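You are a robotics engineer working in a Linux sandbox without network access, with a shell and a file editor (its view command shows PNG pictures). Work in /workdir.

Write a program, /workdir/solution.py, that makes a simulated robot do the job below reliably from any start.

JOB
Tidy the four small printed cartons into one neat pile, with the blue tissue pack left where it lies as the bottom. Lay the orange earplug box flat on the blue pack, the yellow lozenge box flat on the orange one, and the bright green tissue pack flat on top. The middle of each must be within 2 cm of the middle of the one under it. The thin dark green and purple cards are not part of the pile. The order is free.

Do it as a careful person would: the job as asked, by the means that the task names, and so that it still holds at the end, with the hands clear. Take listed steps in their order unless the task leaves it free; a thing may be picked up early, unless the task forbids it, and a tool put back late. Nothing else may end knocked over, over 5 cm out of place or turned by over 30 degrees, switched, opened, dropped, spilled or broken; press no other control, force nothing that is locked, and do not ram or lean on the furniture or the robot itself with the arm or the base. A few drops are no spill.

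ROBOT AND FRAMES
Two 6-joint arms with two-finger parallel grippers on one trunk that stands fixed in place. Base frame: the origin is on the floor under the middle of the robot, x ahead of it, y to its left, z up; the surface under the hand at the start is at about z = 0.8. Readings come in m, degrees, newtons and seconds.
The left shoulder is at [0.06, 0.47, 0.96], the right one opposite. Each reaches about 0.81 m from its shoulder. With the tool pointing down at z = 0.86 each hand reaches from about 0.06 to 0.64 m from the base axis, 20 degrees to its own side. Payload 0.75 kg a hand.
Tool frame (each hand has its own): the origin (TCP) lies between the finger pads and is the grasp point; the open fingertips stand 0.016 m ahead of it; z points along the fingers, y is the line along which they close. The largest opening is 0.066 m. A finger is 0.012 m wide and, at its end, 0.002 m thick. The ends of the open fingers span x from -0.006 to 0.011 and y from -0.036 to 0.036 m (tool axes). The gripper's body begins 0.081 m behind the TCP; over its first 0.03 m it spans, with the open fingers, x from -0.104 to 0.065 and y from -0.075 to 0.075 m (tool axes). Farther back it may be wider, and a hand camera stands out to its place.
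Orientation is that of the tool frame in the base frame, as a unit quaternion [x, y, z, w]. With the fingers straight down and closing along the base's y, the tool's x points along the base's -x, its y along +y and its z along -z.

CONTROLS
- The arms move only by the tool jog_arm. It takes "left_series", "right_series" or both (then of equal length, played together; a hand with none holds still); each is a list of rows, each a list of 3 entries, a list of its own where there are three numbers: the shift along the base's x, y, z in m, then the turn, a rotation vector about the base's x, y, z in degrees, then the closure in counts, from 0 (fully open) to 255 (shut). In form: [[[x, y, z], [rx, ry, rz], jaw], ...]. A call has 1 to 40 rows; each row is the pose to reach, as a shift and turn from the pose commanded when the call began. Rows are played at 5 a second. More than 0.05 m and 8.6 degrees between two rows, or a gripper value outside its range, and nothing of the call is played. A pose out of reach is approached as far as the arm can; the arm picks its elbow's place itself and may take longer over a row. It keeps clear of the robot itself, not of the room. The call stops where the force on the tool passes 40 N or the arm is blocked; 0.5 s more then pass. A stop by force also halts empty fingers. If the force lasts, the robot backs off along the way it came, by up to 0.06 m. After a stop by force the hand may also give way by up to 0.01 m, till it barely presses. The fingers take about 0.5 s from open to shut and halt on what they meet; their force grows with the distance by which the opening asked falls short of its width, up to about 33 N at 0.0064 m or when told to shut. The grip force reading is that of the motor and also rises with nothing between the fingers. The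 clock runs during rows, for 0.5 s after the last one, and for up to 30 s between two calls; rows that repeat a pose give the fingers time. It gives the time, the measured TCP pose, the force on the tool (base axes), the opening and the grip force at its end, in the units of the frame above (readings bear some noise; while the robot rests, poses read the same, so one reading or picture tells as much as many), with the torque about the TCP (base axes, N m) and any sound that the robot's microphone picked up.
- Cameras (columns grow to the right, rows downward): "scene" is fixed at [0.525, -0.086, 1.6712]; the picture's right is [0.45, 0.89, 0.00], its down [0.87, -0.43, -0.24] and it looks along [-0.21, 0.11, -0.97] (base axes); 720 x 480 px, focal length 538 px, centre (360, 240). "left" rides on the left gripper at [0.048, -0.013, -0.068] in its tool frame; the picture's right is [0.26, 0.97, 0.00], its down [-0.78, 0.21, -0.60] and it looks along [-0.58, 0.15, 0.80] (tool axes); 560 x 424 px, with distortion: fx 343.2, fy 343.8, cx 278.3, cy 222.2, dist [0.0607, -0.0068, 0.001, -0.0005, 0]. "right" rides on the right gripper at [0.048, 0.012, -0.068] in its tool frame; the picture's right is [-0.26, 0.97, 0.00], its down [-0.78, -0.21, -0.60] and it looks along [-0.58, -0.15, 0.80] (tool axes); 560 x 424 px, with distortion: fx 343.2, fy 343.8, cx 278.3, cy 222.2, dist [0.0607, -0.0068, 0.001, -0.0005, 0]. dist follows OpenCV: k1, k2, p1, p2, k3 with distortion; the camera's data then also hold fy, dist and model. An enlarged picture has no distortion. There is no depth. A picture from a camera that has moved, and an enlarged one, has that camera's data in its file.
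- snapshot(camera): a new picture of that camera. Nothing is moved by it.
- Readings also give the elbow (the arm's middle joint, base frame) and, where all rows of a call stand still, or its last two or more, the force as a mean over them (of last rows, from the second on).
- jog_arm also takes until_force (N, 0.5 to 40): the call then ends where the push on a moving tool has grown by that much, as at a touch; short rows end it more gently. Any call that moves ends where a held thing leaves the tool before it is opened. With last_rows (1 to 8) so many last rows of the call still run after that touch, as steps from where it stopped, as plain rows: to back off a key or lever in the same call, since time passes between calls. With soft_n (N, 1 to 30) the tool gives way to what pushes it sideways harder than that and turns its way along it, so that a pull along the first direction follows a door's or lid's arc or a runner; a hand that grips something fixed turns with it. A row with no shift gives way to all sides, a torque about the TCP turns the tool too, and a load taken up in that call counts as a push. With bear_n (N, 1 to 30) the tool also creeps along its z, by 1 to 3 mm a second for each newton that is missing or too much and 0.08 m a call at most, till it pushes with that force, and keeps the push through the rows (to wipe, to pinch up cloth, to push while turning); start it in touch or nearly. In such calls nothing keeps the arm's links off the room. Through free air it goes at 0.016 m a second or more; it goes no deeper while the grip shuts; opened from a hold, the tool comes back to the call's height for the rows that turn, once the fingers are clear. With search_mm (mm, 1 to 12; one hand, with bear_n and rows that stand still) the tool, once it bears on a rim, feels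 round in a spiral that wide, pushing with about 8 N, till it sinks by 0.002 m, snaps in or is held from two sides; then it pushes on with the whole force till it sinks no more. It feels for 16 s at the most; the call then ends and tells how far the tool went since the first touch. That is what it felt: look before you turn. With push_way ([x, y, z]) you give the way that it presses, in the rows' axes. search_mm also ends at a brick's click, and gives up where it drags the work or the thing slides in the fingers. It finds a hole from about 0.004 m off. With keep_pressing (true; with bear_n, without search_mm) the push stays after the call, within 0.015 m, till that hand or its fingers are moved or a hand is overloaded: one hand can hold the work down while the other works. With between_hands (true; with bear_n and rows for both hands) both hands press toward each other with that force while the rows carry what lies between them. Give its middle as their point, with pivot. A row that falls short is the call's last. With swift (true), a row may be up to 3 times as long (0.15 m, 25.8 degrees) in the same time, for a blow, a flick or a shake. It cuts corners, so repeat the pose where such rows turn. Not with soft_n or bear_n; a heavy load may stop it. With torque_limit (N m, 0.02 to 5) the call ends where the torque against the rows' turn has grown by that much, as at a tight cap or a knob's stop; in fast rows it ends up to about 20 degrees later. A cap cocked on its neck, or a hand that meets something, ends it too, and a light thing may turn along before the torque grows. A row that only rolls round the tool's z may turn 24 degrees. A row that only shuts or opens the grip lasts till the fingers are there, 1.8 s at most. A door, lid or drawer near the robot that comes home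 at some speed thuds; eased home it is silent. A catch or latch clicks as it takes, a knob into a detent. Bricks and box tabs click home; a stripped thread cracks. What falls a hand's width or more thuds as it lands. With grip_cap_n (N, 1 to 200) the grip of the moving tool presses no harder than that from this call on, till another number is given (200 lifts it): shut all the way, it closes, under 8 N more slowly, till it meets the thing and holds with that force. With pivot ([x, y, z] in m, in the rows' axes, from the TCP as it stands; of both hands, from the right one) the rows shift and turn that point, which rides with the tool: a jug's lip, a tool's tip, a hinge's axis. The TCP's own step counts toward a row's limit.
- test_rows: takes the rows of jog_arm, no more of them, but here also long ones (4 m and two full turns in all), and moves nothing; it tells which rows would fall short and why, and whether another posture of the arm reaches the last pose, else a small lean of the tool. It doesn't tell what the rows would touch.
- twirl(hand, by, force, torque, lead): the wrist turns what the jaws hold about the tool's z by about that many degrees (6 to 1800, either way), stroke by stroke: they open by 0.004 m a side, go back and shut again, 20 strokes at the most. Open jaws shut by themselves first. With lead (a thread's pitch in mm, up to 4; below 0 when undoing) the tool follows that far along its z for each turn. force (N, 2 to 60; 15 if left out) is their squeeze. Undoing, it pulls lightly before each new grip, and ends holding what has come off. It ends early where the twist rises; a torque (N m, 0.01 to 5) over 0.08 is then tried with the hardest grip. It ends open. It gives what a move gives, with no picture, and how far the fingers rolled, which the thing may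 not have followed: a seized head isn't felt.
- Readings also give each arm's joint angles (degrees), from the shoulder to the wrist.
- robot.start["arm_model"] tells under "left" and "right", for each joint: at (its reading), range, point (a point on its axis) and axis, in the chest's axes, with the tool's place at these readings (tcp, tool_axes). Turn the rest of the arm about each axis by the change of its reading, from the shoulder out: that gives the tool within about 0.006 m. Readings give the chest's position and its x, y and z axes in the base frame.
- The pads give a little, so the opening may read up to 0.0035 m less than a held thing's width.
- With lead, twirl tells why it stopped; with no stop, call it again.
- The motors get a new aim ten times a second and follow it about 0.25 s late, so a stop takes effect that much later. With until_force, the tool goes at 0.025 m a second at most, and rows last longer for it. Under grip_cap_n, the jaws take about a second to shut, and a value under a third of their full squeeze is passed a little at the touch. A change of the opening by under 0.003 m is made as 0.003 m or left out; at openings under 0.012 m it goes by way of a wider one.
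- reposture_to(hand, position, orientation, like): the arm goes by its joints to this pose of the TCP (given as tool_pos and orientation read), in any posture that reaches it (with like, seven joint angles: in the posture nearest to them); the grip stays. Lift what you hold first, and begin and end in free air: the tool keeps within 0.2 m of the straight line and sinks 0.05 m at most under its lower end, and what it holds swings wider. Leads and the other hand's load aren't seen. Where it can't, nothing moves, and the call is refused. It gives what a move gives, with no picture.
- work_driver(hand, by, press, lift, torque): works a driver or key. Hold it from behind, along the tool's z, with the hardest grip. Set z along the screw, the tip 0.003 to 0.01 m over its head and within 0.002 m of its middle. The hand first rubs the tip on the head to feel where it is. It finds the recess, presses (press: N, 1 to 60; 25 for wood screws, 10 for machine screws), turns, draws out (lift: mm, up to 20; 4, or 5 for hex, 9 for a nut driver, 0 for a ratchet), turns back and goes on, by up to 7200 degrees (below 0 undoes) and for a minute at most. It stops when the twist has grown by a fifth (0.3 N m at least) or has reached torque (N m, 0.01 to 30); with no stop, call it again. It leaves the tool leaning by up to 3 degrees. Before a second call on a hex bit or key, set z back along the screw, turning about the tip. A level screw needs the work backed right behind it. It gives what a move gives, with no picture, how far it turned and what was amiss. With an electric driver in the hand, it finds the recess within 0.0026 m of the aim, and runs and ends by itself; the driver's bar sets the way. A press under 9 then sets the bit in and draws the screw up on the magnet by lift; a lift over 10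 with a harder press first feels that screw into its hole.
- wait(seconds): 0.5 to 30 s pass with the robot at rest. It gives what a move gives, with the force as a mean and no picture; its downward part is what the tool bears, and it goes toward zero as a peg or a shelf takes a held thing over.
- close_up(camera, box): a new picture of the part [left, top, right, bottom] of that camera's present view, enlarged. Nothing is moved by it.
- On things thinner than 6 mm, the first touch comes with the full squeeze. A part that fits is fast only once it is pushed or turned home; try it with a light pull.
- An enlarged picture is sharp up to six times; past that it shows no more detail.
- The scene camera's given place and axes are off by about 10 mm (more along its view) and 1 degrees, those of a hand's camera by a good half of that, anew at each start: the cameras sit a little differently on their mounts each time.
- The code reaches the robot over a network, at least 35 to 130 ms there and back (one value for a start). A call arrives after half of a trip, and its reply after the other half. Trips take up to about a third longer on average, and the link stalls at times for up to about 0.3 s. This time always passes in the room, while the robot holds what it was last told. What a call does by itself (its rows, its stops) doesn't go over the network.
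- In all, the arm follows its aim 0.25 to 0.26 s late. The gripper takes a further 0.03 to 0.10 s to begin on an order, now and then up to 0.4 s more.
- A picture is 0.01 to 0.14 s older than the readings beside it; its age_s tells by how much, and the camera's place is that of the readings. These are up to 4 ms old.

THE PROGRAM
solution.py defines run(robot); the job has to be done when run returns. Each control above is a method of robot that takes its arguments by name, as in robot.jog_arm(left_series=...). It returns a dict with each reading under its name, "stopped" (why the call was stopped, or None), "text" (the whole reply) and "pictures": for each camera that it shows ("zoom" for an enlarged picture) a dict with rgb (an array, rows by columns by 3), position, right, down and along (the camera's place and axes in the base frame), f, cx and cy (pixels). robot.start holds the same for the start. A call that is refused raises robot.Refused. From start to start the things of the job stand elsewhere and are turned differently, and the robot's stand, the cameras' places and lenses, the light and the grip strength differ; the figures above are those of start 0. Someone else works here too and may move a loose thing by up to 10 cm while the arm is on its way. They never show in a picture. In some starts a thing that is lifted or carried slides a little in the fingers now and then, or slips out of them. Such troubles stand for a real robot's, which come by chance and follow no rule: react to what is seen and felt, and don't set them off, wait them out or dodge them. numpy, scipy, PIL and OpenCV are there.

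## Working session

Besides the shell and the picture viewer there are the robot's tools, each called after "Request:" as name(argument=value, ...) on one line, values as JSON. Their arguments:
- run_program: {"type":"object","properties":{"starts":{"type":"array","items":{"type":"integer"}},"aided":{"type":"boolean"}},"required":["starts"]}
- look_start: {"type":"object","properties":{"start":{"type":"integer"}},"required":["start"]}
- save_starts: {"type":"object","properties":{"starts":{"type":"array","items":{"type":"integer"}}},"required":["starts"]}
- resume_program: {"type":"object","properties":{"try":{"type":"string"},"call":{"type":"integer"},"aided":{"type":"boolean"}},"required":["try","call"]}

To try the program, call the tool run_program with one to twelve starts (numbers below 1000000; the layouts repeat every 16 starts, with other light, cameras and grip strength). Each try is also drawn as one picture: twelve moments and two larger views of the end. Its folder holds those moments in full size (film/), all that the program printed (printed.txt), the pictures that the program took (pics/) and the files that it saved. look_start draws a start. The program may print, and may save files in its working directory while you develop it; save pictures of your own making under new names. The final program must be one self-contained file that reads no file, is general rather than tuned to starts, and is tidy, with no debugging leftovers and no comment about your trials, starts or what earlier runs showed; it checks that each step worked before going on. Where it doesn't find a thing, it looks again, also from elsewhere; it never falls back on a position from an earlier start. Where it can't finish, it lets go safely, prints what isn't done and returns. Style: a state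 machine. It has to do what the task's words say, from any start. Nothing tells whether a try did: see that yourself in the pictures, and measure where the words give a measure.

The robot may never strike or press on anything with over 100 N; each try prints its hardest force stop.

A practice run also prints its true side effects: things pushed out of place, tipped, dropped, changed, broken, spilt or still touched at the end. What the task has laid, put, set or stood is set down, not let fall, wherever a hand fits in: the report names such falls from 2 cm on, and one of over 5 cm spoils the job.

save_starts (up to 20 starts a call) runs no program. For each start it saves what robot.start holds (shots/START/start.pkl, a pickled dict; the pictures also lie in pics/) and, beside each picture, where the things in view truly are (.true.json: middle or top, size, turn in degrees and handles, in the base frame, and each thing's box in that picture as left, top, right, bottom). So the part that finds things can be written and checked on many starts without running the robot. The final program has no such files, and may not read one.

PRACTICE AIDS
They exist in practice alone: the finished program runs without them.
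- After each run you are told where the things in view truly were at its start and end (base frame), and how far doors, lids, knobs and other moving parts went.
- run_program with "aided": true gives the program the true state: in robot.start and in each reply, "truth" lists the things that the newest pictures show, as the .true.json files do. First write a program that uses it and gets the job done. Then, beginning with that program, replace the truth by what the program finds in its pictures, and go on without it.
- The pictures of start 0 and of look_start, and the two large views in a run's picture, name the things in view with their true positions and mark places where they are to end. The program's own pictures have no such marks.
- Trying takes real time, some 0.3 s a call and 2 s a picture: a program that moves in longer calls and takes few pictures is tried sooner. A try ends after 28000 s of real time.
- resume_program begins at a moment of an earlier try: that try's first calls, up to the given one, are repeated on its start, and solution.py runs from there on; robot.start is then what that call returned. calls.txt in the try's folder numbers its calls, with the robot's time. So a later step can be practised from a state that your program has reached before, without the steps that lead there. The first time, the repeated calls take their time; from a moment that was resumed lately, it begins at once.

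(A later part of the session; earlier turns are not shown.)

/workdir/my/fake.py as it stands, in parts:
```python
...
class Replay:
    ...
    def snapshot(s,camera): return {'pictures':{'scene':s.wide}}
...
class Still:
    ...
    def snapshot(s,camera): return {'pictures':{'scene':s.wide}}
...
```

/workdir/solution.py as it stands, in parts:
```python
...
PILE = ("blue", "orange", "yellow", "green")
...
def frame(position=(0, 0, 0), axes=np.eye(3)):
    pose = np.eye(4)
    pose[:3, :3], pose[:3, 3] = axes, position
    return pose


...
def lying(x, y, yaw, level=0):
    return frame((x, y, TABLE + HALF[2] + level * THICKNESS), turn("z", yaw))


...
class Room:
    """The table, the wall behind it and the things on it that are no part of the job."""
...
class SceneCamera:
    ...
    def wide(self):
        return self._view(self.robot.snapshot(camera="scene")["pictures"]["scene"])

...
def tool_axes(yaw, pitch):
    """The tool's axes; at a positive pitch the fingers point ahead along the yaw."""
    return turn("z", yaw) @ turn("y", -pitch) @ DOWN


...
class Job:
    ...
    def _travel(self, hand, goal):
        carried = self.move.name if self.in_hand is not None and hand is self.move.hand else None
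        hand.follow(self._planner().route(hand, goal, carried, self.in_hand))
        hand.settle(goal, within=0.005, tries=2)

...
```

View /workdir/runs/032_start2005/film.png

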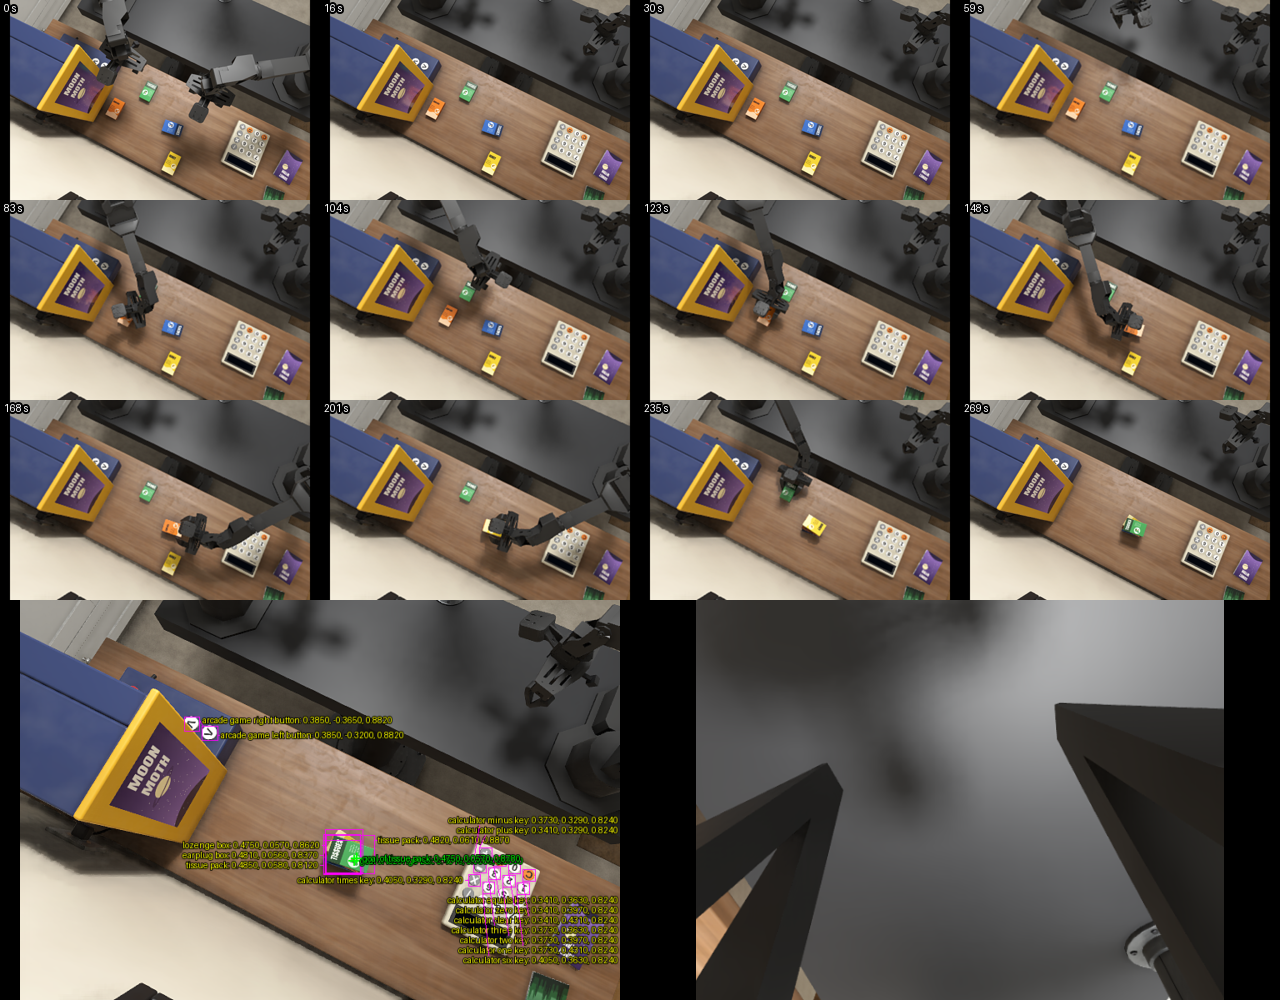

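Request:
run_program(starts=[2008,2009,2010,2011,2012,2013,2014,2015], aided=false)

```text
start 2008: the program ran to its end; ended at 220 s after 175 calls; force stops 0; side effects: none; picture: runs/033_start2008/film.png
truly, at the start (base frame, m): earplug box middle [0.57, -0.197, 0.812], turned 90.0 degrees; tissue pack middle [0.446, -0.094, 0.812], turned -25.0 degrees; lozenge box middle [0.488, 0.079, 0.812], turned 90.0 degrees; tissue pack middle [0.324, -0.111, 0.812], turned 90.0 degrees; arcade game left button middle [0.385, -0.37, 0.882], slid to -0.0 (shut 0.0, open 0.003); arcade game right button middle [0.385, -0.415, 0.882], slid to -0.0 (shut 0.0, open 0.003); calculator plus key middle [0.341, 0.279, 0.824], slid to -0.0 (shut 0.0, open 0.002); calculator minus key middle [0.373, 0.279, 0.824], slid to -0.0 (shut 0.0, open 0.002); calculator times key middle [0.405, 0.279, 0.824], slid to -0.0 (shut 0.0, open 0.002); calculator divide key middle [0.437, 0.279, 0.824], slid to -0.0 (shut 0.0, open 0.002); calculator equals key middle [0.341, 0.313, 0.824], slid to -0.0 (shut 0.0, open 0.002); arcade game middle [0.475, -0.47, 1.013], turned -90.0 degrees; calculator three key middle [0.373, 0.313, 0.824], slid to -0.0 (shut 0.0, open 0.002); calculator six key middle [0.405, 0.313, 0.824], slid to -0.0 (shut 0.0, open 0.002); arcade game start button middle [0.385, -0.49, 0.882], slid to -0.0 (shut 0.0, open 0.003); calculator nine key middle [0.437, 0.313, 0.824], slid to -0.0 (shut 0.0, open 0.002)
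truly, at the end (base frame, m): earplug box middle [0.444, -0.092, 0.837], turned 155.0 degrees; tissue pack middle [0.447, -0.093, 0.812], turned -25.0 degrees; lozenge box middle [0.442, -0.093, 0.862], turned -18.0 degrees; tissue pack middle [0.438, -0.092, 0.887], turned 162.0 degrees; calculator plus key middle [0.341, 0.279, 0.824], slid to -0.0 (shut 0.0, open 0.002); calculator equals key middle [0.341, 0.313, 0.824], slid to -0.0 (shut 0.0, open 0.002); calculator zero key middle [0.341, 0.347, 0.824], slid to -0.0 (shut 0.0, open 0.002); calculator clear key middle [0.341, 0.381, 0.824], slid to -0.0 (shut 0.0, open 0.002); arcade game left button middle [0.385, -0.37, 0.882], slid to -0.0 (shut 0.0, open 0.003); calculator minus key middle [0.373, 0.279, 0.824], slid to -0.0 (shut 0.0, open 0.002); calculator three key middle [0.373, 0.313, 0.824], slid to -0.0 (shut 0.0, open 0.002); calculator two key middle [0.373, 0.347, 0.824], slid to -0.0 (shut 0.0, open 0.002); arcade game right button middle [0.385, -0.415, 0.882], slid to -0.0 (shut 0.0, open 0.003); calculator one key middle [0.373, 0.381, 0.824], slid to -0.0 (shut 0.0, open 0.002); calculator times key middle [0.405, 0.279, 0.824], slid to -0.0 (shut 0.0, open 0.002); calculator six key middle [0.405, 0.313, 0.824], slid to -0.0 (shut 0.0, open 0.002)
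truly, parts that move: arcade game left button slides from 0 (shut) to 3 (open) mm: -0 at the start, -0 to -0 on the way, -0 at the end; arcade game right button slides from 0 (shut) to 3 (open) mm: -0 at the start, -0 to -0 on the way, -0 at the end; calculator plus key slides from 0 (shut) to 2 (open) mm: -0 at the start, -0 to -0 on the way, -0 at the end; calculator minus key slides from 0 (shut) to 2 (open) mm: -0 at the start, -0 to -0 on the way, -0 at the end; calculator times key slides from 0 (shut) to 2 (open) mm: -0 at the start, -0 to -0 on the way, -0 at the end; calculator divide key slides from 0 (shut) to 2 (open) mm: -0 at the start, -0 to -0 on the way, -0 at the end; calculator equals key slides from 0 (shut) to 2 (open) mm: -0 at the start, -0 to -0 on the way, -0 at the end; calculator three key slides from 0 (shut) to 2 (open) mm: -0 at the start, -0 to -0 on the way, -0 at the end
The pile is complete; its cartons lie 4, 3, 4 mm off each other's middles.

start 2009: the program ran to its end; ended at 506 s after 351 calls; force stops 0; side effects: none; picture: runs/033_start2009/film.png
truly, at the start (base frame, m): earplug box middle [0.429, -0.111, 0.812], turned 90.0 degrees; tissue pack middle [0.481, 0.059, 0.812], turned 30.0 degrees; lozenge box middle [0.48, 0.205, 0.812], turned 90.0 degrees; tissue pack middle [0.292, 0.007, 0.812], turned 90.0 degrees; arcade game left button middle [0.34, -0.359, 0.882], slid to -0.0 (shut 0.0, open 0.003); arcade game right button middle [0.337, -0.404, 0.882], slid to -0.0 (shut 0.0, open 0.003); calculator plus key middle [0.291, 0.279, 0.824], slid to -0.0 (shut 0.0, open 0.002); calculator minus key middle [0.323, 0.279, 0.824], slid to -0.0 (shut 0.0, open 0.002); calculator times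 key middle [0.355, 0.279, 0.824], slid to -0.0 (shut 0.0, open 0.002); calculator equals key middle [0.291, 0.313, 0.824], slid to -0.0 (shut 0.0, open 0.002); calculator divide key middle [0.387, 0.279, 0.824], slid to -0.0 (shut 0.0, open 0.002); calculator three key middle [0.323, 0.313, 0.824], slid to -0.0 (shut 0.0, open 0.002); calculator six key middle [0.355, 0.313, 0.824], slid to -0.0 (shut 0.0, open 0.002); arcade game middle [0.424, -0.464, 1.013], turned -93.0 degrees; calculator nine key middle [0.387, 0.313, 0.824], slid to -0.0 (shut 0.0, open 0.002); calculator zero key middle [0.291, 0.347, 0.824], slid to -0.0 (shut 0.0, open 0.002)
truly, at the end (base frame, m): earplug box middle [0.483, 0.059, 0.837], turned -148.0 degrees; tissue pack middle [0.483, 0.06, 0.812], turned 31.0 degrees; lozenge box middle [0.484, 0.059, 0.862], turned 32.0 degrees; tissue pack middle [0.485, 0.058, 0.887], turned 32.0 degrees; calculator plus key middle [0.291, 0.279, 0.824], slid to -0.0 (shut 0.0, open 0.002); calculator equals key middle [0.291, 0.313, 0.824], slid to -0.0 (shut 0.0, open 0.002); calculator zero key middle [0.291, 0.347, 0.824], slid to -0.0 (shut 0.0, open 0.002); calculator clear key middle [0.291, 0.381, 0.824], slid to -0.0 (shut 0.0, open 0.002); calculator minus key middle [0.323, 0.279, 0.824], slid to -0.0 (shut 0.0, open 0.002); calculator three key middle [0.323, 0.313, 0.824], slid to -0.0 (shut 0.0, open 0.002); arcade game left button middle [0.34, -0.359, 0.882], slid to -0.0 (shut 0.0, open 0.003); calculator two key middle [0.323, 0.347, 0.824], slid to -0.0 (shut 0.0, open 0.002); arcade game right button middle [0.337, -0.404, 0.882], slid to -0.0 (shut 0.0, open 0.003); calculator one key middle [0.323, 0.381, 0.824], slid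 to -0.0 (shut 0.0, open 0.002); calculator times key middle [0.355, 0.279, 0.824], slid to -0.0 (shut 0.0, open 0.002); calculator six key middle [0.355, 0.313, 0.824], slid to -0.0 (shut 0.0, open 0.002)
truly, parts that move: arcade game left button slides from 0 (shut) to 3 (open) mm: -0 at the start, -0 to -0 on the way, -0 at the end; arcade game right button slides from 0 (shut) to 3 (open) mm: -0 at the start, -0 to -0 on the way, -0 at the end; calculator plus key slides from 0 (shut) to 2 (open) mm: -0 at the start, -0 to -0 on the way, -0 at the end; calculator minus key slides from 0 (shut) to 2 (open) mm: -0 at the start, -0 to -0 on the way, -0 at the end; calculator times key slides from 0 (shut) to 2 (open) mm: -0 at the start, -0 to -0 on the way, -0 at the end; calculator equals key slides from 0 (shut) to 2 (open) mm: -0 at the start, -0 to -0 on the way, -0 at the end; calculator divide key slides from 0 (shut) to 2 (open) mm: -0 at the start, -0 to -0 on the way, -0 at the end; calculator three key slides from 0 (shut) to 2 (open) mm: -0 at the start, -0 to -0 on the way, -0 at the end
CARRY: the left arm was stopped: stopped in row 8 (left hand): the held thing left the tool; the commanded pose is now the measured one
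GRASP: the fingers don't get down to the orange carton
CARRY: the left arm was stopped: stopped in row 7 (left hand): the held thing left the tool; the commanded pose is now the measured one
APPROACH: the orange carton is seen 59 mm from where it lay
CARRY: the left arm was stopped: stopped in row 5 (left hand): the held thing left the tool; the commanded pose is now the measured one
The pile is complete; its cartons lie 1, 1, 3 mm off each other's middles.

start 2010: the program ran to its end; ended at 226 s after 179 calls; force stops 1, the hardest at 40 N; side effects: none; picture: runs/033_start2010/film.png
truly, at the start (base frame, m): earplug box middle [0.415, -0.107, 0.812], turned 90.0 degrees; tissue pack middle [0.479, 0.009, 0.812], turned -163.0 degrees; lozenge box middle [0.27, 0.112, 0.812], turned 90.0 degrees; tissue pack middle [0.363, -0.175, 0.812], turned 90.0 degrees; calculator times key middle [0.355, 0.279, 0.824], slid to -0.0 (shut 0.0, open 0.002); calculator minus key middle [0.323, 0.279, 0.824], slid to -0.0 (shut 0.0, open 0.002); calculator divide key middle [0.387, 0.279, 0.824], slid to -0.0 (shut 0.0, open 0.002); calculator plus key middle [0.291, 0.279, 0.824], slid to -0.0 (shut 0.0, open 0.002); arcade game left button middle [0.335, -0.37, 0.882], slid to -0.0 (shut 0.0, open 0.003); calculator six key middle [0.355, 0.313, 0.824], slid to -0.0 (shut 0.0, open 0.002); calculator three key middle [0.323, 0.313, 0.824], slid to -0.0 (shut 0.0, open 0.002); calculator nine key middle [0.387, 0.313, 0.824], slid to -0.0 (shut 0.0, open 0.002); calculator equals key middle [0.291, 0.313, 0.824], slid to -0.0 (shut 0.0, open 0.002); arcade game right button middle [0.335, -0.415, 0.882], slid to -0.0 (shut 0.0, open 0.003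); calculator middle [0.37, 0.33, 0.811], turned -90.0 degrees; calculator five key middle [0.355, 0.347, 0.824], slid to -0.0 (shut 0.0, open 0.002)
truly, at the end (base frame, m): earplug box middle [0.472, 0.008, 0.837], turned -162.0 degrees; lozenge box middle [0.477, 0.014, 0.862], turned -164.0 degrees; tissue pack middle [0.472, 0.014, 0.887], turned -161.0 degrees; calculator plus key middle [0.291, 0.279, 0.824], slid to -0.0 (shut 0.0, open 0.002); calculator equals key middle [0.291, 0.313, 0.824], slid to -0.0 (shut 0.0, open 0.002); calculator zero key middle [0.291, 0.347, 0.824], slid to -0.0 (shut 0.0, open 0.002); calculator clear key middle [0.291, 0.381, 0.824], slid to -0.0 (shut 0.0, open 0.002); calculator minus key middle [0.323, 0.279, 0.824], slid to -0.0 (shut 0.0, open 0.002); calculator three key middle [0.323, 0.313, 0.824], slid to -0.0 (shut 0.0, open 0.002); calculator two key middle [0.323, 0.347, 0.824], slid to -0.0 (shut 0.0, open 0.002); calculator one key middle [0.323, 0.381, 0.824], slid to -0.0 (shut 0.0, open 0.002); arcade game left button middle [0.335, -0.37, 0.882], slid to -0.0 (shut 0.0, open 0.003); calculator times key middle [0.355, 0.279, 0.824], slid to -0.0 (shut 0.0, open 0.002); calculator six key middle [0.355, 0.313, 0.824], slid to -0.0 (shut 0.0, open 0.002); arcade game right button middle [0.335, -0.415, 0.882], slid to -0.0 (shut 0.0, open 0.003); calculator five key middle [0.355, 0.347, 0.824], slid to -0.0 (shut 0.0, open 0.002)
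truly, parts that move: calculator times key slides from 0 (shut) to 2 (open) mm: -0 at the start, -0 to -0 on the way, -0 at the end; calculator minus key slides from 0 (shut) to 2 (open) mm: -0 at the start, -0 to -0 on the way, -0 at the end; calculator divide key slides from 0 (shut) to 2 (open) mm: -0 at the start, -0 to -0 on the way, -0 at the end; calculator plus key slides from 0 (shut) to 2 (open) mm: -0 at the start, -0 to -0 on the way, -0 at the end; arcade game left button slides from 0 (shut) to 3 (open) mm: -0 at the start, -0 to -0 on the way, -0 at the end; calculator six key slides from 0 (shut) to 2 (open) mm: -0 at the start, -0 to -0 on the way, -0 at the end; calculator three key slides from 0 (shut) to 2 (open) mm: -0 at the start, -0 to -0 on the way, -0 at the end; calculator nine key slides from 0 (shut) to 2 (open) mm: -0 at the start, -0 to -0 on the way, -0 at the end
The pile is complete; its cartons lie 8, 2, 3 mm off each other's middles.

start 2011: the program ran to its end; ended at 251 s after 197 calls; force stops 0; side effects: none; picture: runs/033_start2011/film.png
truly, at the start (base frame, m): earplug box middle [0.43, 0.017, 0.812], turned 90.0 degrees; tissue pack middle [0.428, 0.099, 0.812], turned 103.0 degrees; lozenge box middle [0.254, 0.249, 0.812], turned 90.0 degrees; tissue pack middle [0.265, 0.077, 0.812], turned 90.0 degrees; calculator divide key middle [0.387, 0.329, 0.824], slid to -0.0 (shut 0.0, open 0.002); calculator times key middle [0.355, 0.329, 0.824], slid to -0.0 (shut 0.0, open 0.002); calculator minus key middle [0.323, 0.329, 0.824], slid to -0.0 (shut 0.0, open 0.002); calculator nine key middle [0.387, 0.363, 0.824], slid to -0.0 (shut 0.0, open 0.002); calculator six key middle [0.355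, 0.363, 0.824], slid to -0.0 (shut 0.0, open 0.002); calculator three key middle [0.323, 0.363, 0.824], slid to -0.0 (shut 0.0, open 0.002); calculator plus key middle [0.291, 0.329, 0.824], slid to -0.0 (shut 0.0, open 0.002); calculator eight key middle [0.387, 0.397, 0.824], slid to -0.0 (shut 0.0, open 0.002); calculator five key middle [0.355, 0.397, 0.824], slid to -0.0 (shut 0.0, open 0.002); calculator equals key middle [0.291, 0.363, 0.824], slid to -0.0 (shut 0.0, open 0.002); calculator middle [0.37, 0.38, 0.811], turned -90.0 degrees; calculator two key middle [0.323, 0.397, 0.824], slid to -0.0 (shut 0.0, open 0.002)
truly, at the end (base frame, m): earplug box middle [0.427, 0.098, 0.837], turned 103.0 degrees; tissue pack middle [0.429, 0.099, 0.812], turned 103.0 degrees; lozenge box middle [0.426, 0.098, 0.862], turned -78.0 degrees; tissue pack middle [0.42, 0.1, 0.887], turned 103.0 degrees; calculator plus key middle [0.291, 0.329, 0.824], slid to -0.0 (shut 0.0, open 0.002); arcade game left button middle [0.335, -0.32, 0.882], slid to -0.0 (shut 0.0, open 0.003); calculator equals key middle [0.291, 0.363, 0.824], slid to -0.0 (shut 0.0, open 0.002); arcade game right button middle [0.335, -0.365, 0.882], slid to -0.0 (shut 0.0, open 0.003); calculator zero key middle [0.291, 0.397, 0.824], slid to -0.0 (shut 0.0, open 0.002); calculator minus key middle [0.323, 0.329, 0.824], slid to -0.0 (shut 0.0, open 0.002); calculator three key middle [0.323, 0.363, 0.824], slid to -0.0 (shut 0.0, open 0.002); calculator clear key middle [0.291, 0.431, 0.824], slid to -0.0 (shut 0.0, open 0.002); arcade game start button middle [0.335, -0.44, 0.882], slid to -0.0 (shut 0.0, open 0.003); calculator two key middle [0.323, 0.397, 0.824], slid to -0.0 (shut 0.0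, open 0.002); calculator times key middle [0.355, 0.329, 0.824], slid to -0.0 (shut 0.0, open 0.002); calculator one key middle [0.323, 0.431, 0.824], slid to -0.0 (shut 0.0, open 0.002)
truly, parts that move: calculator divide key slides from 0 (shut) to 2 (open) mm: -0 at the start, -0 to -0 on the way, -0 at the end; calculator times key slides from 0 (shut) to 2 (open) mm: -0 at the start, -0 to -0 on the way, -0 at the end; calculator minus key slides from 0 (shut) to 2 (open) mm: -0 at the start, -0 to -0 on the way, -0 at the end; calculator nine key slides from 0 (shut) to 2 (open) mm: -0 at the start, -0 to -0 on the way, -0 at the end; calculator six key slides from 0 (shut) to 2 (open) mm: -0 at the start, -0 to -0 on the way, -0 at the end; calculator three key slides from 0 (shut) to 2 (open) mm: -0 at the start, -0 to -0 on the way, -0 at the end; calculator plus key slides from 0 (shut) to 2 (open) mm: -0 at the start, -0 to -0 on the way, -0 at the end; calculator eight key slides from 0 (shut) to 2 (open) mm: -0 at the start, -0 to -0 on the way, -0 at the end
APPROACH: the yellow carton isn't seen where it lay
The pile is complete; its cartons lie 2, 2, 4 mm off each other's middles.

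start 2012: the program ran to its end; ended at 326 s after 244 calls; force stops 0; side effects: none; picture: runs/033_start2012/film.png
truly, at the start (base frame, m): earplug box middle [0.565, -0.073, 0.812], turned 90.0 degrees; tissue pack middle [0.563, 0.03, 0.812], turned 154.0 degrees; lozenge box middle [0.579, 0.157, 0.812], turned 90.0 degrees; tissue pack middle [0.422, -0.113, 0.812], turned 90.0 degrees; arcade game left button middle [0.335, -0.37, 0.882], slid to -0.0 (shut 0.0, open 0.003); calculator times key middle [0.355, 0.279, 0.824], slid to -0.0 (shut 0.0, open 0.002); calculator divide key middle [0.387, 0.279, 0.824], slid to -0.0 (shut 0.0, open 0.002); calculator minus key middle [0.323, 0.279, 0.824], slid to -0.0 (shut 0.0, open 0.002); calculator six key middle [0.355, 0.313, 0.824], slid to -0.0 (shut 0.0, open 0.002); calculator nine key middle [0.387, 0.313, 0.824], slid to -0.0 (shut 0.0, open 0.002); calculator three key middle [0.323, 0.313, 0.824], slid to -0.0 (shut 0.0, open 0.002); calculator middle [0.37, 0.33, 0.811], turned -90.0 degrees; calculator five key middle [0.355, 0.347, 0.824], slid to -0.0 (shut 0.0, open 0.002); calculator eight key middle [0.387, 0.347, 0.824], slid to -0.0 (shut 0.0, open 0.002); calculator two key middle [0.323, 0.347, 0.824], slid to -0.0 (shut 0.0, open 0.002); arcade game right button middle [0.335, -0.415, 0.882], slid to -0.0 (shut 0.0, open 0.003)
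truly, at the end (base frame, m): earplug box middle [0.56, 0.028, 0.837], turned 152.0 degrees; tissue pack middle [0.564, 0.025, 0.812], turned 153.0 degrees; lozenge box middle [0.56, 0.029, 0.862], turned 152.0 degrees; tissue pack middle [0.56, 0.029, 0.887], turned 152.0 degrees; calculator minus key middle [0.323, 0.279, 0.824], slid to -0.0 (shut 0.0, open 0.002); arcade game left button middle [0.335, -0.37, 0.882], slid to -0.0 (shut 0.0, open 0.003); calculator times key middle [0.355, 0.279, 0.824], slid to -0.0 (shut 0.0, open 0.002); calculator six key middle [0.355, 0.313, 0.824], slid to -0.0 (shut 0.0, open 0.002); arcade game right button middle [0.335, -0.415, 0.882], slid to -0.0 (shut 0.0, open 0.003); calculator five key middle [0.355, 0.347, 0.824], slid to -0.0 (shut 0.0, open 0.002); calculator middle [0.37, 0.33, 0.811], turned -90.0 degrees; calculator divide key middle [0.387, 0.279, 0.824], slid to -0.0 (shut 0.0, open 0.002); calculator nine key middle [0.387, 0.313, 0.824], slid to -0.0 (shut 0.0, open 0.002); calculator eight key middle [0.387, 0.347, 0.824], slid to -0.0 (shut 0.0, open 0.002); calculator seven key middle [0.387, 0.381, 0.824], slid to -0.0 (shut 0.0, open 0.002)
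truly, parts that move: arcade game left button slides from 0 (shut) to 3 (open) mm: -0 at the start, -0 to -0 on the way, -0 at the end; calculator times key slides from 0 (shut) to 2 (open) mm: -0 at the start, -0 to -0 on the way, -0 at the end; calculator divide key slides from 0 (shut) to 2 (open) mm: -0 at the start, -0 to -0 on the way, -0 at the end; calculator minus key slides from 0 (shut) to 2 (open) mm: -0 at the start, -0 to -0 on the way, -0 at the end; calculator six key slides from 0 (shut) to 2 (open) mm: -0 at the start, -0 to -0 on the way, -0 at the end; calculator nine key slides from 0 (shut) to 2 (open) mm: -0 at the start, -0 to -0 on the way, -0 at the end; calculator three key slides from 0 (shut) to 2 (open) mm: -0 at the start, -0 to -0 on the way, -0 at the end; calculator five key slides from 0 (shut) to 2 (open) mm: -0 at the start, -0 to -0 on the way, -0 at the end
APPROACH: the orange carton is seen 57 mm from where it lay
The pile is complete; its cartons lie 4, 1, 2 mm off each other's middles.

start 2013: the program ran to its end; ended at 226 s after 174 calls; force stops 0; side effects: none; picture: runs/033_start2013/film.png
truly, at the start (base frame, m): earplug box middle [0.497, -0.192, 0.812], turned 90.0 degrees; tissue pack middle [0.493, -0.014, 0.812], turned 176.0 degrees; lozenge box middle [0.397, 0.061, 0.812], turned 90.0 degrees; tissue pack middle [0.361, -0.05, 0.812], turned 90.0 degrees; calculator times key middle [0.355, 0.229, 0.824], slid to -0.0 (shut 0.0, open 0.002); calculator minus key middle [0.323, 0.229, 0.824], slid to -0.0 (shut 0.0, open 0.002); calculator divide key middle [0.387, 0.229, 0.824], slid to -0.0 (shut 0.0, open 0.002); arcade game left button middle [0.335, -0.42, 0.882],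 slid to -0.0 (shut 0.0, open 0.003); calculator plus key middle [0.291, 0.229, 0.824], slid to -0.0 (shut 0.0, open 0.002); calculator six key middle [0.355, 0.263, 0.824], slid to -0.0 (shut 0.0, open 0.002); calculator three key middle [0.323, 0.263, 0.824], slid to -0.0 (shut 0.0, open 0.002); calculator nine key middle [0.387, 0.263, 0.824], slid to -0.0 (shut 0.0, open 0.002); calculator equals key middle [0.291, 0.263, 0.824], slid to -0.0 (shut 0.0, open 0.002); arcade game right button middle [0.335, -0.465, 0.882], slid to -0.0 (shut 0.0, open 0.003); calculator middle [0.37, 0.28, 0.811], turned -90.0 degrees; calculator five key middle [0.355, 0.297, 0.824], slid to -0.0 (shut 0.0, open 0.002)
truly, at the end (base frame, m): earplug box middle [0.493, -0.011, 0.837], turned 177.0 degrees; tissue pack middle [0.493, -0.013, 0.812], turned 176.0 degrees; lozenge box middle [0.492, -0.009, 0.862], turned -4.0 degrees; tissue pack middle [0.492, -0.011, 0.887], turned 176.0 degrees; calculator equals key middle [0.291, 0.263, 0.824], slid to -0.0 (shut 0.0, open 0.002); calculator plus key middle [0.291, 0.229, 0.824], slid to -0.0 (shut 0.0, open 0.002); calculator zero key middle [0.291, 0.297, 0.824], slid to -0.0 (shut 0.0, open 0.002); calculator clear key middle [0.291, 0.331, 0.824], slid to -0.0 (shut 0.0, open 0.002); calculator three key middle [0.323, 0.263, 0.824], slid to -0.0 (shut 0.0, open 0.002); calculator minus key middle [0.323, 0.229, 0.824], slid to -0.0 (shut 0.0, open 0.002); calculator two key middle [0.323, 0.297, 0.824], slid to -0.0 (shut 0.0, open 0.002); calculator one key middle [0.323, 0.331, 0.824], slid to -0.0 (shut 0.0, open 0.002); arcade game left button middle [0.335, -0.42, 0.882], slid to -0.0 (shut 0.0, open 0.003); calculator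 six key middle [0.355, 0.263, 0.824], slid to -0.0 (shut 0.0, open 0.002); calculator times key middle [0.355, 0.229, 0.824], slid to -0.0 (shut 0.0, open 0.002); calculator five key middle [0.355, 0.297, 0.824], slid to -0.0 (shut 0.0, open 0.002)
truly, parts that move: calculator times key slides from 0 (shut) to 2 (open) mm: -0 at the start, -0 to -0 on the way, -0 at the end; calculator minus key slides from 0 (shut) to 2 (open) mm: -0 at the start, -0 to -0 on the way, -0 at the end; calculator divide key slides from 0 (shut) to 2 (open) mm: -0 at the start, -0 to -0 on the way, -0 at the end; arcade game left button slides from 0 (shut) to 3 (open) mm: -0 at the start, -0 to -0 on the way, -0 at the end; calculator plus key slides from 0 (shut) to 2 (open) mm: -0 at the start, -0 to -0 on the way, -0 at the end; calculator six key slides from 0 (shut) to 2 (open) mm: -0 at the start, -0 to -0 on the way, -0 at the end; calculator three key slides from 0 (shut) to 2 (open) mm: -0 at the start, -0 to -0 on the way, -0 at the end; calculator nine key slides from 0 (shut) to 2 (open) mm: -0 at the start, -0 to -0 on the way, -0 at the end
The pile is complete; its cartons lie 2, 1, 1 mm off each other's middles.

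start 2014: the program ran to its end; ended at 263 s after 193 calls; force stops 0; side effects: none; picture: runs/033_start2014/film.png
truly, at the start (base frame, m): earplug box middle [0.29, -0.138, 0.812], turned 90.0 degrees; tissue pack middle [0.513, 0.075, 0.812], turned -25.0 degrees; lozenge box middle [0.284, 0.183, 0.812], turned 90.0 degrees; tissue pack middle [0.365, 0.034, 0.812], turned 90.0 degrees; arcade game left button middle [0.335, -0.32, 0.882], slid to -0.0 (shut 0.0, open 0.003); calculator minus key middle [0.323, 0.329, 0.824], slid to -0.0 (shut 0.0, open 0.002); calculator plus key middle [0.291, 0.329, 0.824], slid to -0.0 (shut 0.0, open 0.002); calculator times key middle [0.355, 0.329, 0.824], slid to -0.0 (shut 0.0, open 0.002); calculator divide key middle [0.387, 0.329, 0.824], slid to -0.0 (shut 0.0, open 0.002); arcade game right button middle [0.335, -0.365, 0.882], slid to -0.0 (shut 0.0, open 0.003); calculator three key middle [0.323, 0.363, 0.824], slid to -0.0 (shut 0.0, open 0.002); calculator equals key middle [0.291, 0.363, 0.824], slid to -0.0 (shut 0.0, open 0.002); calculator six key middle [0.355, 0.363, 0.824], slid to -0.0 (shut 0.0, open 0.002); calculator nine key middle [0.387, 0.363, 0.824], slid to -0.0 (shut 0.0, open 0.002); calculator two key middle [0.323, 0.397, 0.824], slid to -0.0 (shut 0.0, open 0.002); calculator zero key middle [0.291, 0.397, 0.824], slid to -0.0 (shut 0.0, open 0.002)
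truly, at the end (base frame, m): earplug box middle [0.512, 0.077, 0.837], turned 155.0 degrees; tissue pack middle [0.513, 0.076, 0.812], turned -25.0 degrees; lozenge box middle [0.512, 0.077, 0.862], turned 155.0 degrees; tissue pack middle [0.513, 0.077, 0.887], turned 156.0 degrees; calculator plus key middle [0.291, 0.329, 0.824], slid to -0.0 (shut 0.0, open 0.002); calculator equals key middle [0.291, 0.363, 0.824], slid to -0.0 (shut 0.0, open 0.002); arcade game left button middle [0.335, -0.32, 0.882], slid to -0.0 (shut 0.0, open 0.003); calculator zero key middle [0.291, 0.397, 0.824], slid to -0.0 (shut 0.0, open 0.002); arcade game right button middle [0.335, -0.365, 0.882], slid to -0.0 (shut 0.0, open 0.003); calculator minus key middle [0.323, 0.329, 0.824], slid to -0.0 (shut 0.0, open 0.002); calculator clear key middle [0.291, 0.431, 0.824], slid to -0.0 (shut 0.0, open 0.002); calculator three key middle [0.323, 0.363, 0.824], slid to -0.0 (shut 0.0, open 0.002); calculator two key middle [0.323, 0.397, 0.824], slid to -0.0 (shut 0.0, open 0.002); arcade game start button middle [0.335, -0.44, 0.882], slid to -0.0 (shut 0.0, open 0.003); calculator times key middle [0.355, 0.329, 0.824], slid to -0.0 (shut 0.0, open 0.002); arcade game switch middle [0.27, -0.52, 0.837], turned to -0.0 degrees (shut 0.0, open 50.0)
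truly, parts that move: arcade game left button slides from 0 (shut) to 3 (open) mm: -0 at the start, -0 to -0 on the way, -0 at the end; calculator minus key slides from 0 (shut) to 2 (open) mm: -0 at the start, -0 to -0 on the way, -0 at the end; calculator plus key slides from 0 (shut) to 2 (open) mm: -0 at the start, -0 to -0 on the way, -0 at the end; calculator times key slides from 0 (shut) to 2 (open) mm: -0 at the start, -0 to -0 on the way, -0 at the end; calculator divide key slides from 0 (shut) to 2 (open) mm: -0 at the start, -0 to -0 on the way, -0 at the end; arcade game right button slides from 0 (shut) to 3 (open) mm: -0 at the start, -0 to -0 on the way, -0 at the end; calculator three key slides from 0 (shut) to 2 (open) mm: -0 at the start, -0 to -0 on the way, -0 at the end; calculator equals key slides from 0 (shut) to 2 (open) mm: -0 at the start, -0 to -0 on the way, -0 at the end
APPROACH: the orange carton isn't seen where it lay
The pile is complete; its cartons lie 2, 1, 2 mm off each other's middles.

start 2015: the program ran to its end; ended at 288 s after 228 calls; force stops 1, the hardest at 40 N; side effects: none; picture: runs/033_start2015/film.png
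truly, at the start (base frame, m): earplug box middle [0.544, -0.233, 0.812], turned 90.0 degrees; tissue pack middle [0.597, -0.067, 0.812], turned -122.0 degrees; lozenge box middle [0.38, 0.149, 0.812], turned 90.0 degrees; tissue pack middle [0.374, -0.156, 0.812], turned 90.0 degrees; arcade game left button middle [0.335, -0.369, 0.882], slid to -0.0 (shut 0.0, open 0.003); arcade game right button middle [0.335, -0.414, 0.882], slid to -0.0 (shut 0.0, open 0.003); arcade game middle [0.425, -0.47, 1.013], turned -90.0 degrees; calculator minus key middle [0.323, 0.279, 0.824], slid to -0.0 (shut 0.0, open 0.002); calculator times key middle [0.355, 0.279, 0.824], slid to -0.0 (shut 0.0, open 0.002); calculator plus key middle [0.291, 0.279, 0.824], slid to -0.0 (shut 0.0, open 0.002); calculator divide key middle [0.387, 0.279, 0.824], slid to -0.0 (shut 0.0, open 0.002); calculator three key middle [0.323, 0.313, 0.824], slid to -0.0 (shut 0.0, open 0.002); calculator six key middle [0.355, 0.313, 0.824], slid to -0.0 (shut 0.0, open 0.002); calculator equals key middle [0.291, 0.313, 0.824], slid to -0.0 (shut 0.0, open 0.002); calculator nine key middle [0.387, 0.313, 0.824], slid to -0.0 (shut 0.0, open 0.002); calculator middle [0.37, 0.33, 0.811], turned -90.0 degrees
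truly, at the end (base frame, m): earplug box middle [0.599, -0.068, 0.837], turned 78.0 degrees; tissue pack middle [0.598, -0.067, 0.812], turned -122.0 degrees; lozenge box middle [0.602, -0.068, 0.862], turned -101.0 degrees; tissue pack middle [0.603, -0.068, 0.887], turned 79.0 degrees; calculator plus key middle [0.291, 0.279, 0.824], slid to -0.0 (shut 0.0, open 0.002); calculator equals key middle [0.291, 0.313, 0.824], slid to -0.0 (shut 0.0, open 0.002); calculator zero key middle [0.291, 0.347, 0.824], slid to -0.0 (shut 0.0, open 0.002); calculator clear key middle [0.291, 0.381, 0.824], slid to -0.0 (shut 0.0, open 0.002); calculator minus key middle [0.323, 0.279, 0.824], slid to -0.0 (shut 0.0, open 0.002); calculator three key middle [0.323, 0.313, 0.824], slid to -0.0 (shut 0.0, open 0.002); calculator two key middle [0.323, 0.347, 0.824], slid to -0.0 (shut 0.0, open 0.002); arcade game left button middle [0.335, -0.369, 0.882], slid to -0.0 (shut 0.0, open 0.003); calculator one key middle [0.323, 0.381, 0.824], slid to -0.0 (shut 0.0, open 0.002); calculator times key middle [0.355, 0.279, 0.824], slid to -0.0 (shut 0.0, open 0.002); calculator six key middle [0.355, 0.313, 0.824], slid to -0.0 (shut 0.0, open 0.002); calculator five key middle [0.355, 0.347, 0.824], slid to -0.0 (shut 0.0, open 0.002)
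truly, parts that move: arcade game left button slides from 0 (shut) to 3 (open) mm: -0 at the start, -0 to -0 on the way, -0 at the end; arcade game right button slides from 0 (shut) to 3 (open) mm: -0 at the start, -0 to -0 on the way, -0 at the end; calculator minus key slides from 0 (shut) to 2 (open) mm: -0 at the start, -0 to -0 on the way, -0 at the end; calculator times key slides from 0 (shut) to 2 (open) mm: -0 at the start, -0 to -0 on the way, -0 at the end; calculator plus key slides from 0 (shut) to 2 (open) mm: -0 at the start, -0 to -0 on the way, -0 at the end; calculator divide key slides from 0 (shut) to 2 (open) mm: -0 at the start, -0 to -0 on the way, -0 at the end; calculator three key slides from 0 (shut) to 2 (open) mm: -0 at the start, -0 to -0 on the way, -0 at the end; calculator six key slides from 0 (shut) to 2 (open) mm: -0 at the start, -0 to -0 on the way, -0 at the end
The pile is complete; its cartons lie 1, 4, 2 mm off each other's middles.
```

```bash
cd /workdir/runs; ls 033_start2010 033_start2010/film | head -30; ls 033_start2010/pics | tail -12; for r in 033_start2010 033_start2015; do grep -inE "stop|force" $r/calls.txt | head -3; done; head -3 033_start2010/calls.txt
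```

```text
033_start2010:
calls.txt
film
film.png
pics
printed.txt
solution.py

033_start2010/film:
00_0s.png
01_14s.png
02_32s.png
03_43s.png
04_62s.png
05_81s.png
06_99s.png
07_119s.png
08_141s.png
09_165s.png
10_206s.png
11_226s.png
178_right.json
178_right.png
200_scene.json
200_scene.png
201_zoom.json
201_zoom.png
202_zoom.json
202_zoom.png
203_zoom.json
203_zoom.png
204_zoom.json
204_zoom.png
1 2.2 s jog_arm
2 4.7 s jog_arm
3 7.3 s jog_arm
```

View /workdir/runs/033_start2010/film.png

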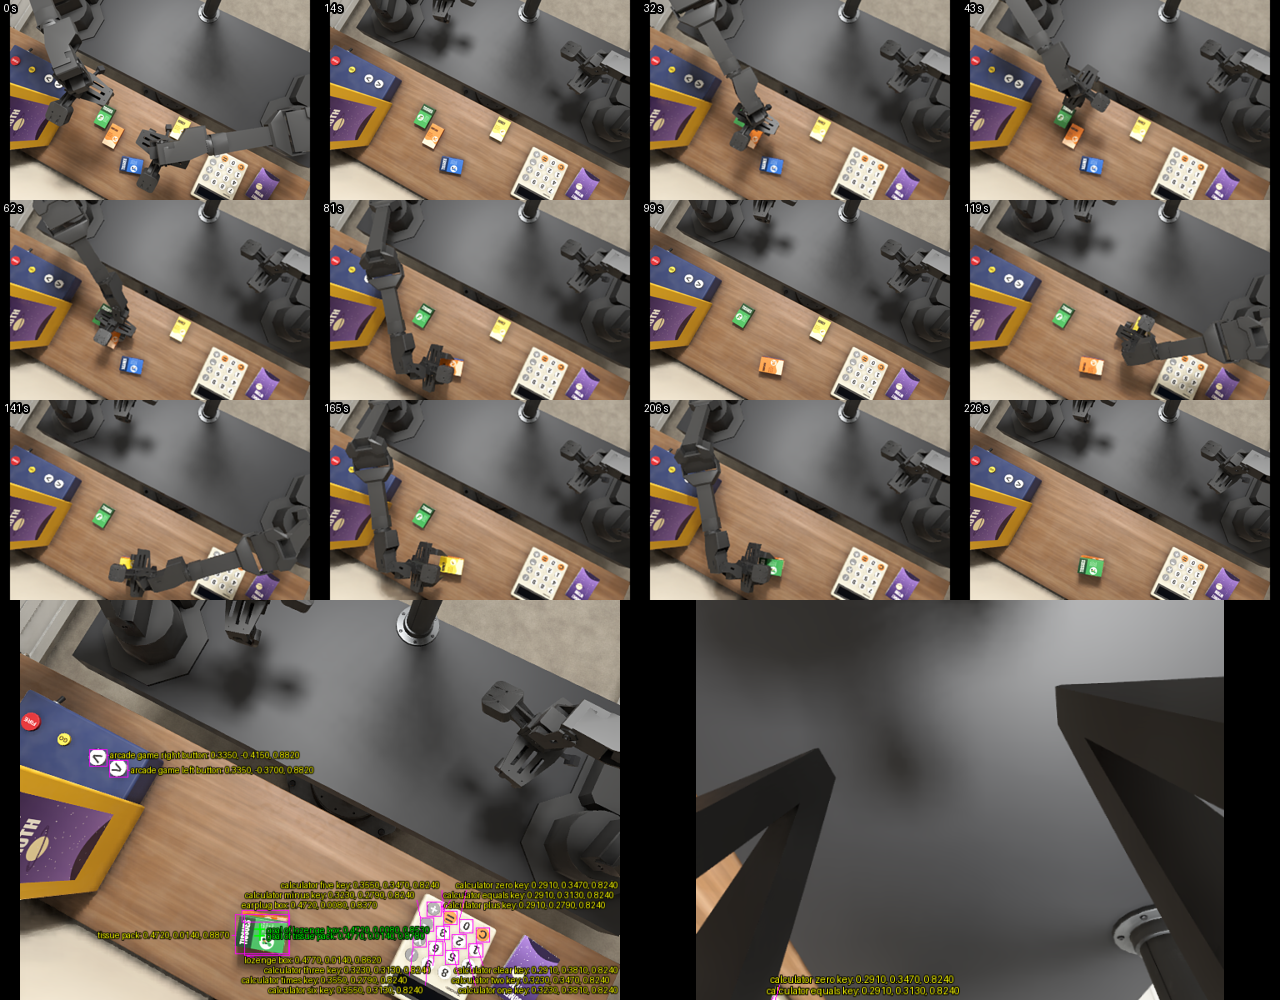

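View /workdir/runs/033_start2009/film.png

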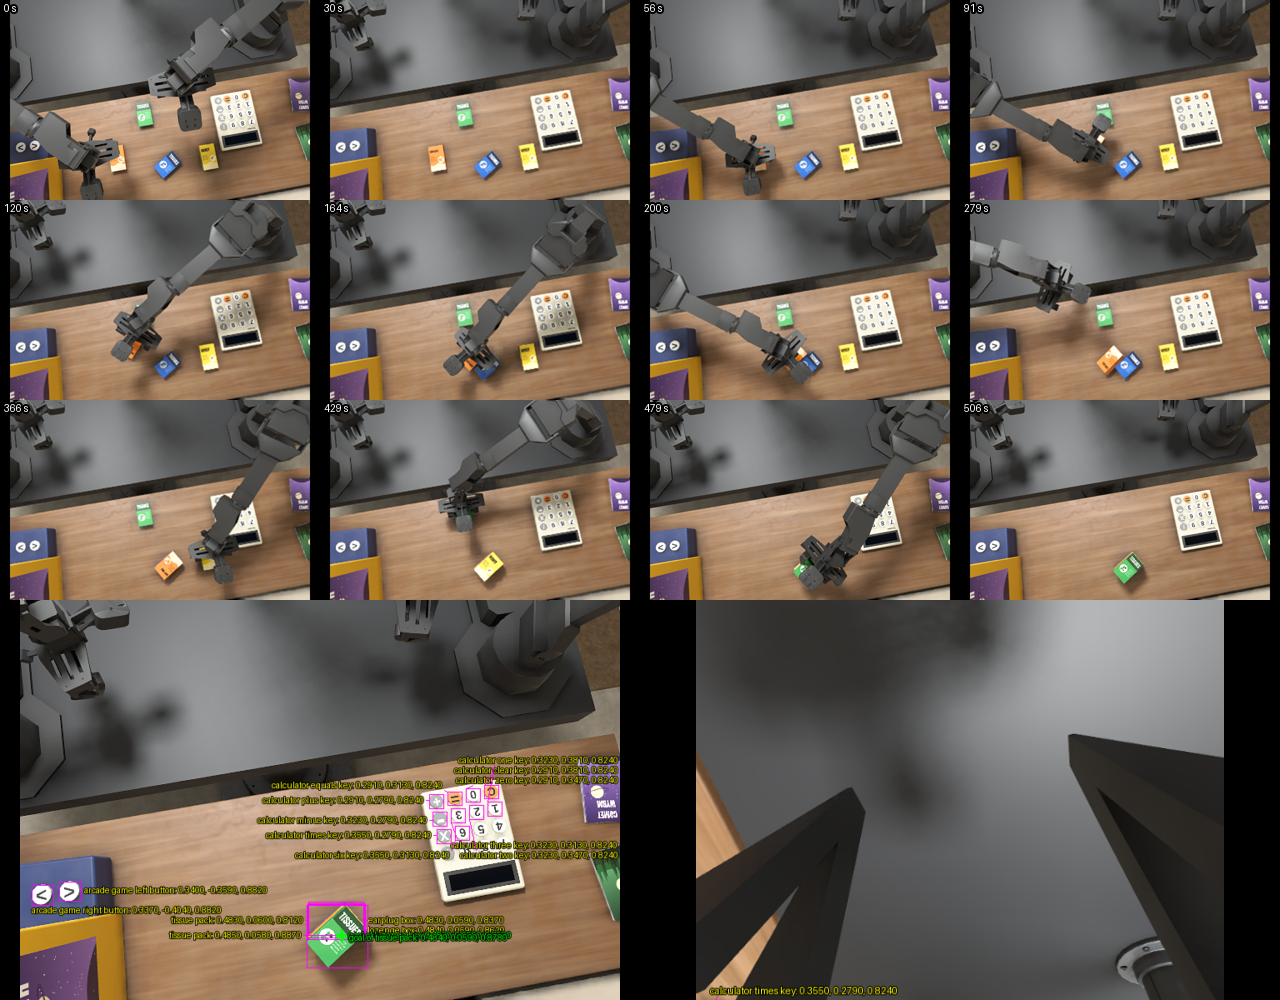

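```bash
cd /workdir/runs/033_start2010/pics; python - <<'E'
import glob,cv2,numpy as np
fs=sorted(glob.glob('*_left.png')+glob.glob('*_right.png')); print(fs)
sel=[f for f in fs if int(f[:3])>=95]
ims=[]
for f in sel[:2]+sel[-9:-7]+sel[-2:]:
    im=cv2.imread(f); im=(255*(im/255.)**.7).astype(np.uint8); cv2.putText(im,f,(5,20),0,.6,(255,255,255),2); ims.append(cv2.resize(im,(448,339)))
cv2.imwrite('/workdir/my/b.png',np.vstack([np.hstack(ims[:3]),np.hstack(ims[3:])]))
E
```

```text
['000_left.png', '000_right.png', '022_left.png', '033_right.png', '045_right.png', '047_right.png', '052_right.png', '055_right.png', '057_right.png', '061_right.png', '063_right.png', '068_right.png', '073_right.png', '101_left.png', '103_left.png', '107_left.png', '109_left.png', '111_left.png', '115_left.png', '117_left.png', '121_left.png', '124_left.png', '148_right.png', '151_right.png', '155_right.png', '158_right.png', '160_right.png', '163_right.png', '165_right.png', '172_right.png', '178_right.png']
```

View /workdir/my/b.png

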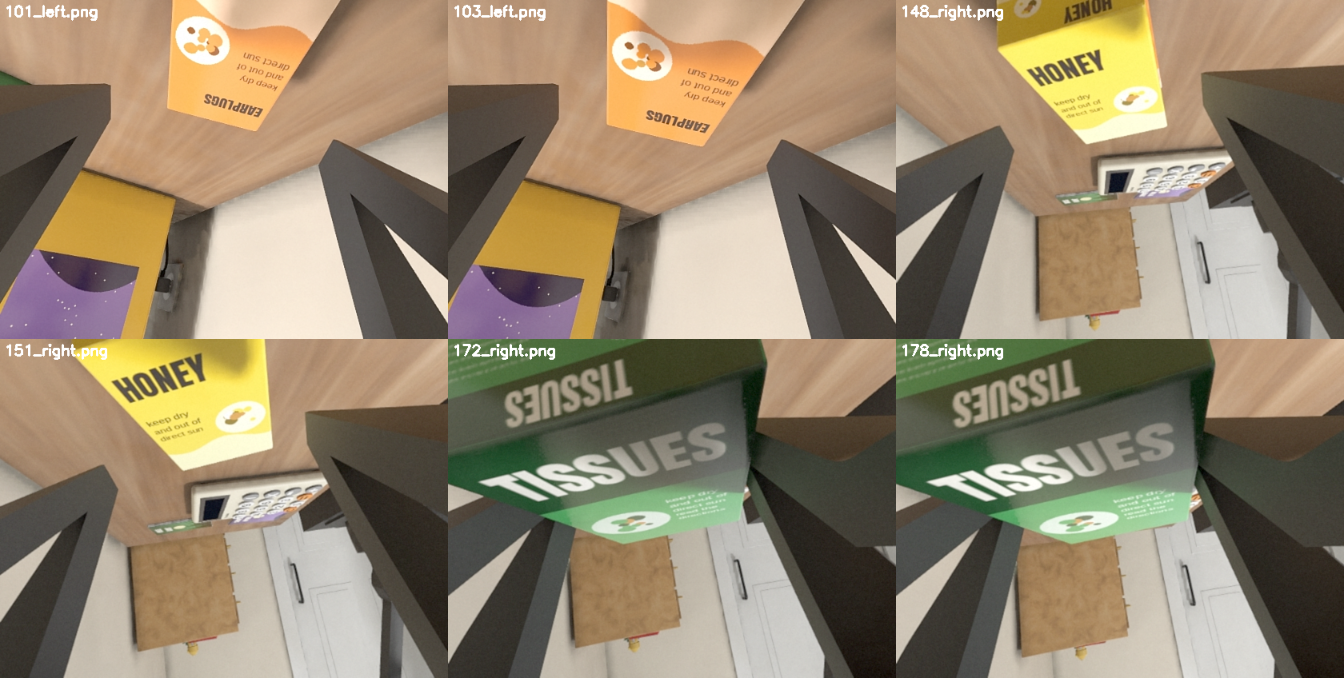

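```bash
cd /workdir; cp solution.py my/final_solution.py; cat >> solution.py <<'E'


def run(robot):
    class Shim:
        Refused = robot.Refused
        start = dict(robot.wait(seconds=0.5), arm_model={"left": {"point": [0, [0.06, 0.47, 0.0]]},
                                                         "right": {"point": [0, [0.06, -0.47, 0.0]]}})
        def __getattr__(self, name): return getattr(robot, name)
    job = Job(Shim())
    job.cartons = {name: lying(0.476, 0.011, 17, k) for k, name in enumerate(PILE)}
    job.room = Room(job.scene.wide(), list(job.cartons.values()))
    hand = job.hands[0]
    job._travel(hand, frame((0.44, 0.12, 0.9), tool_axes(-70, 30)))
    for thing in robot.snapshot(camera="left")["truth"]:
        if "pack" in thing["name"] or "box" in thing["name"]: print(thing["name"], thing["centre"], thing["yaw"], thing["tilt"])
E
tail -1 runs/033_start2010/calls.txt
```

```text
179 225.5 s close_up
```

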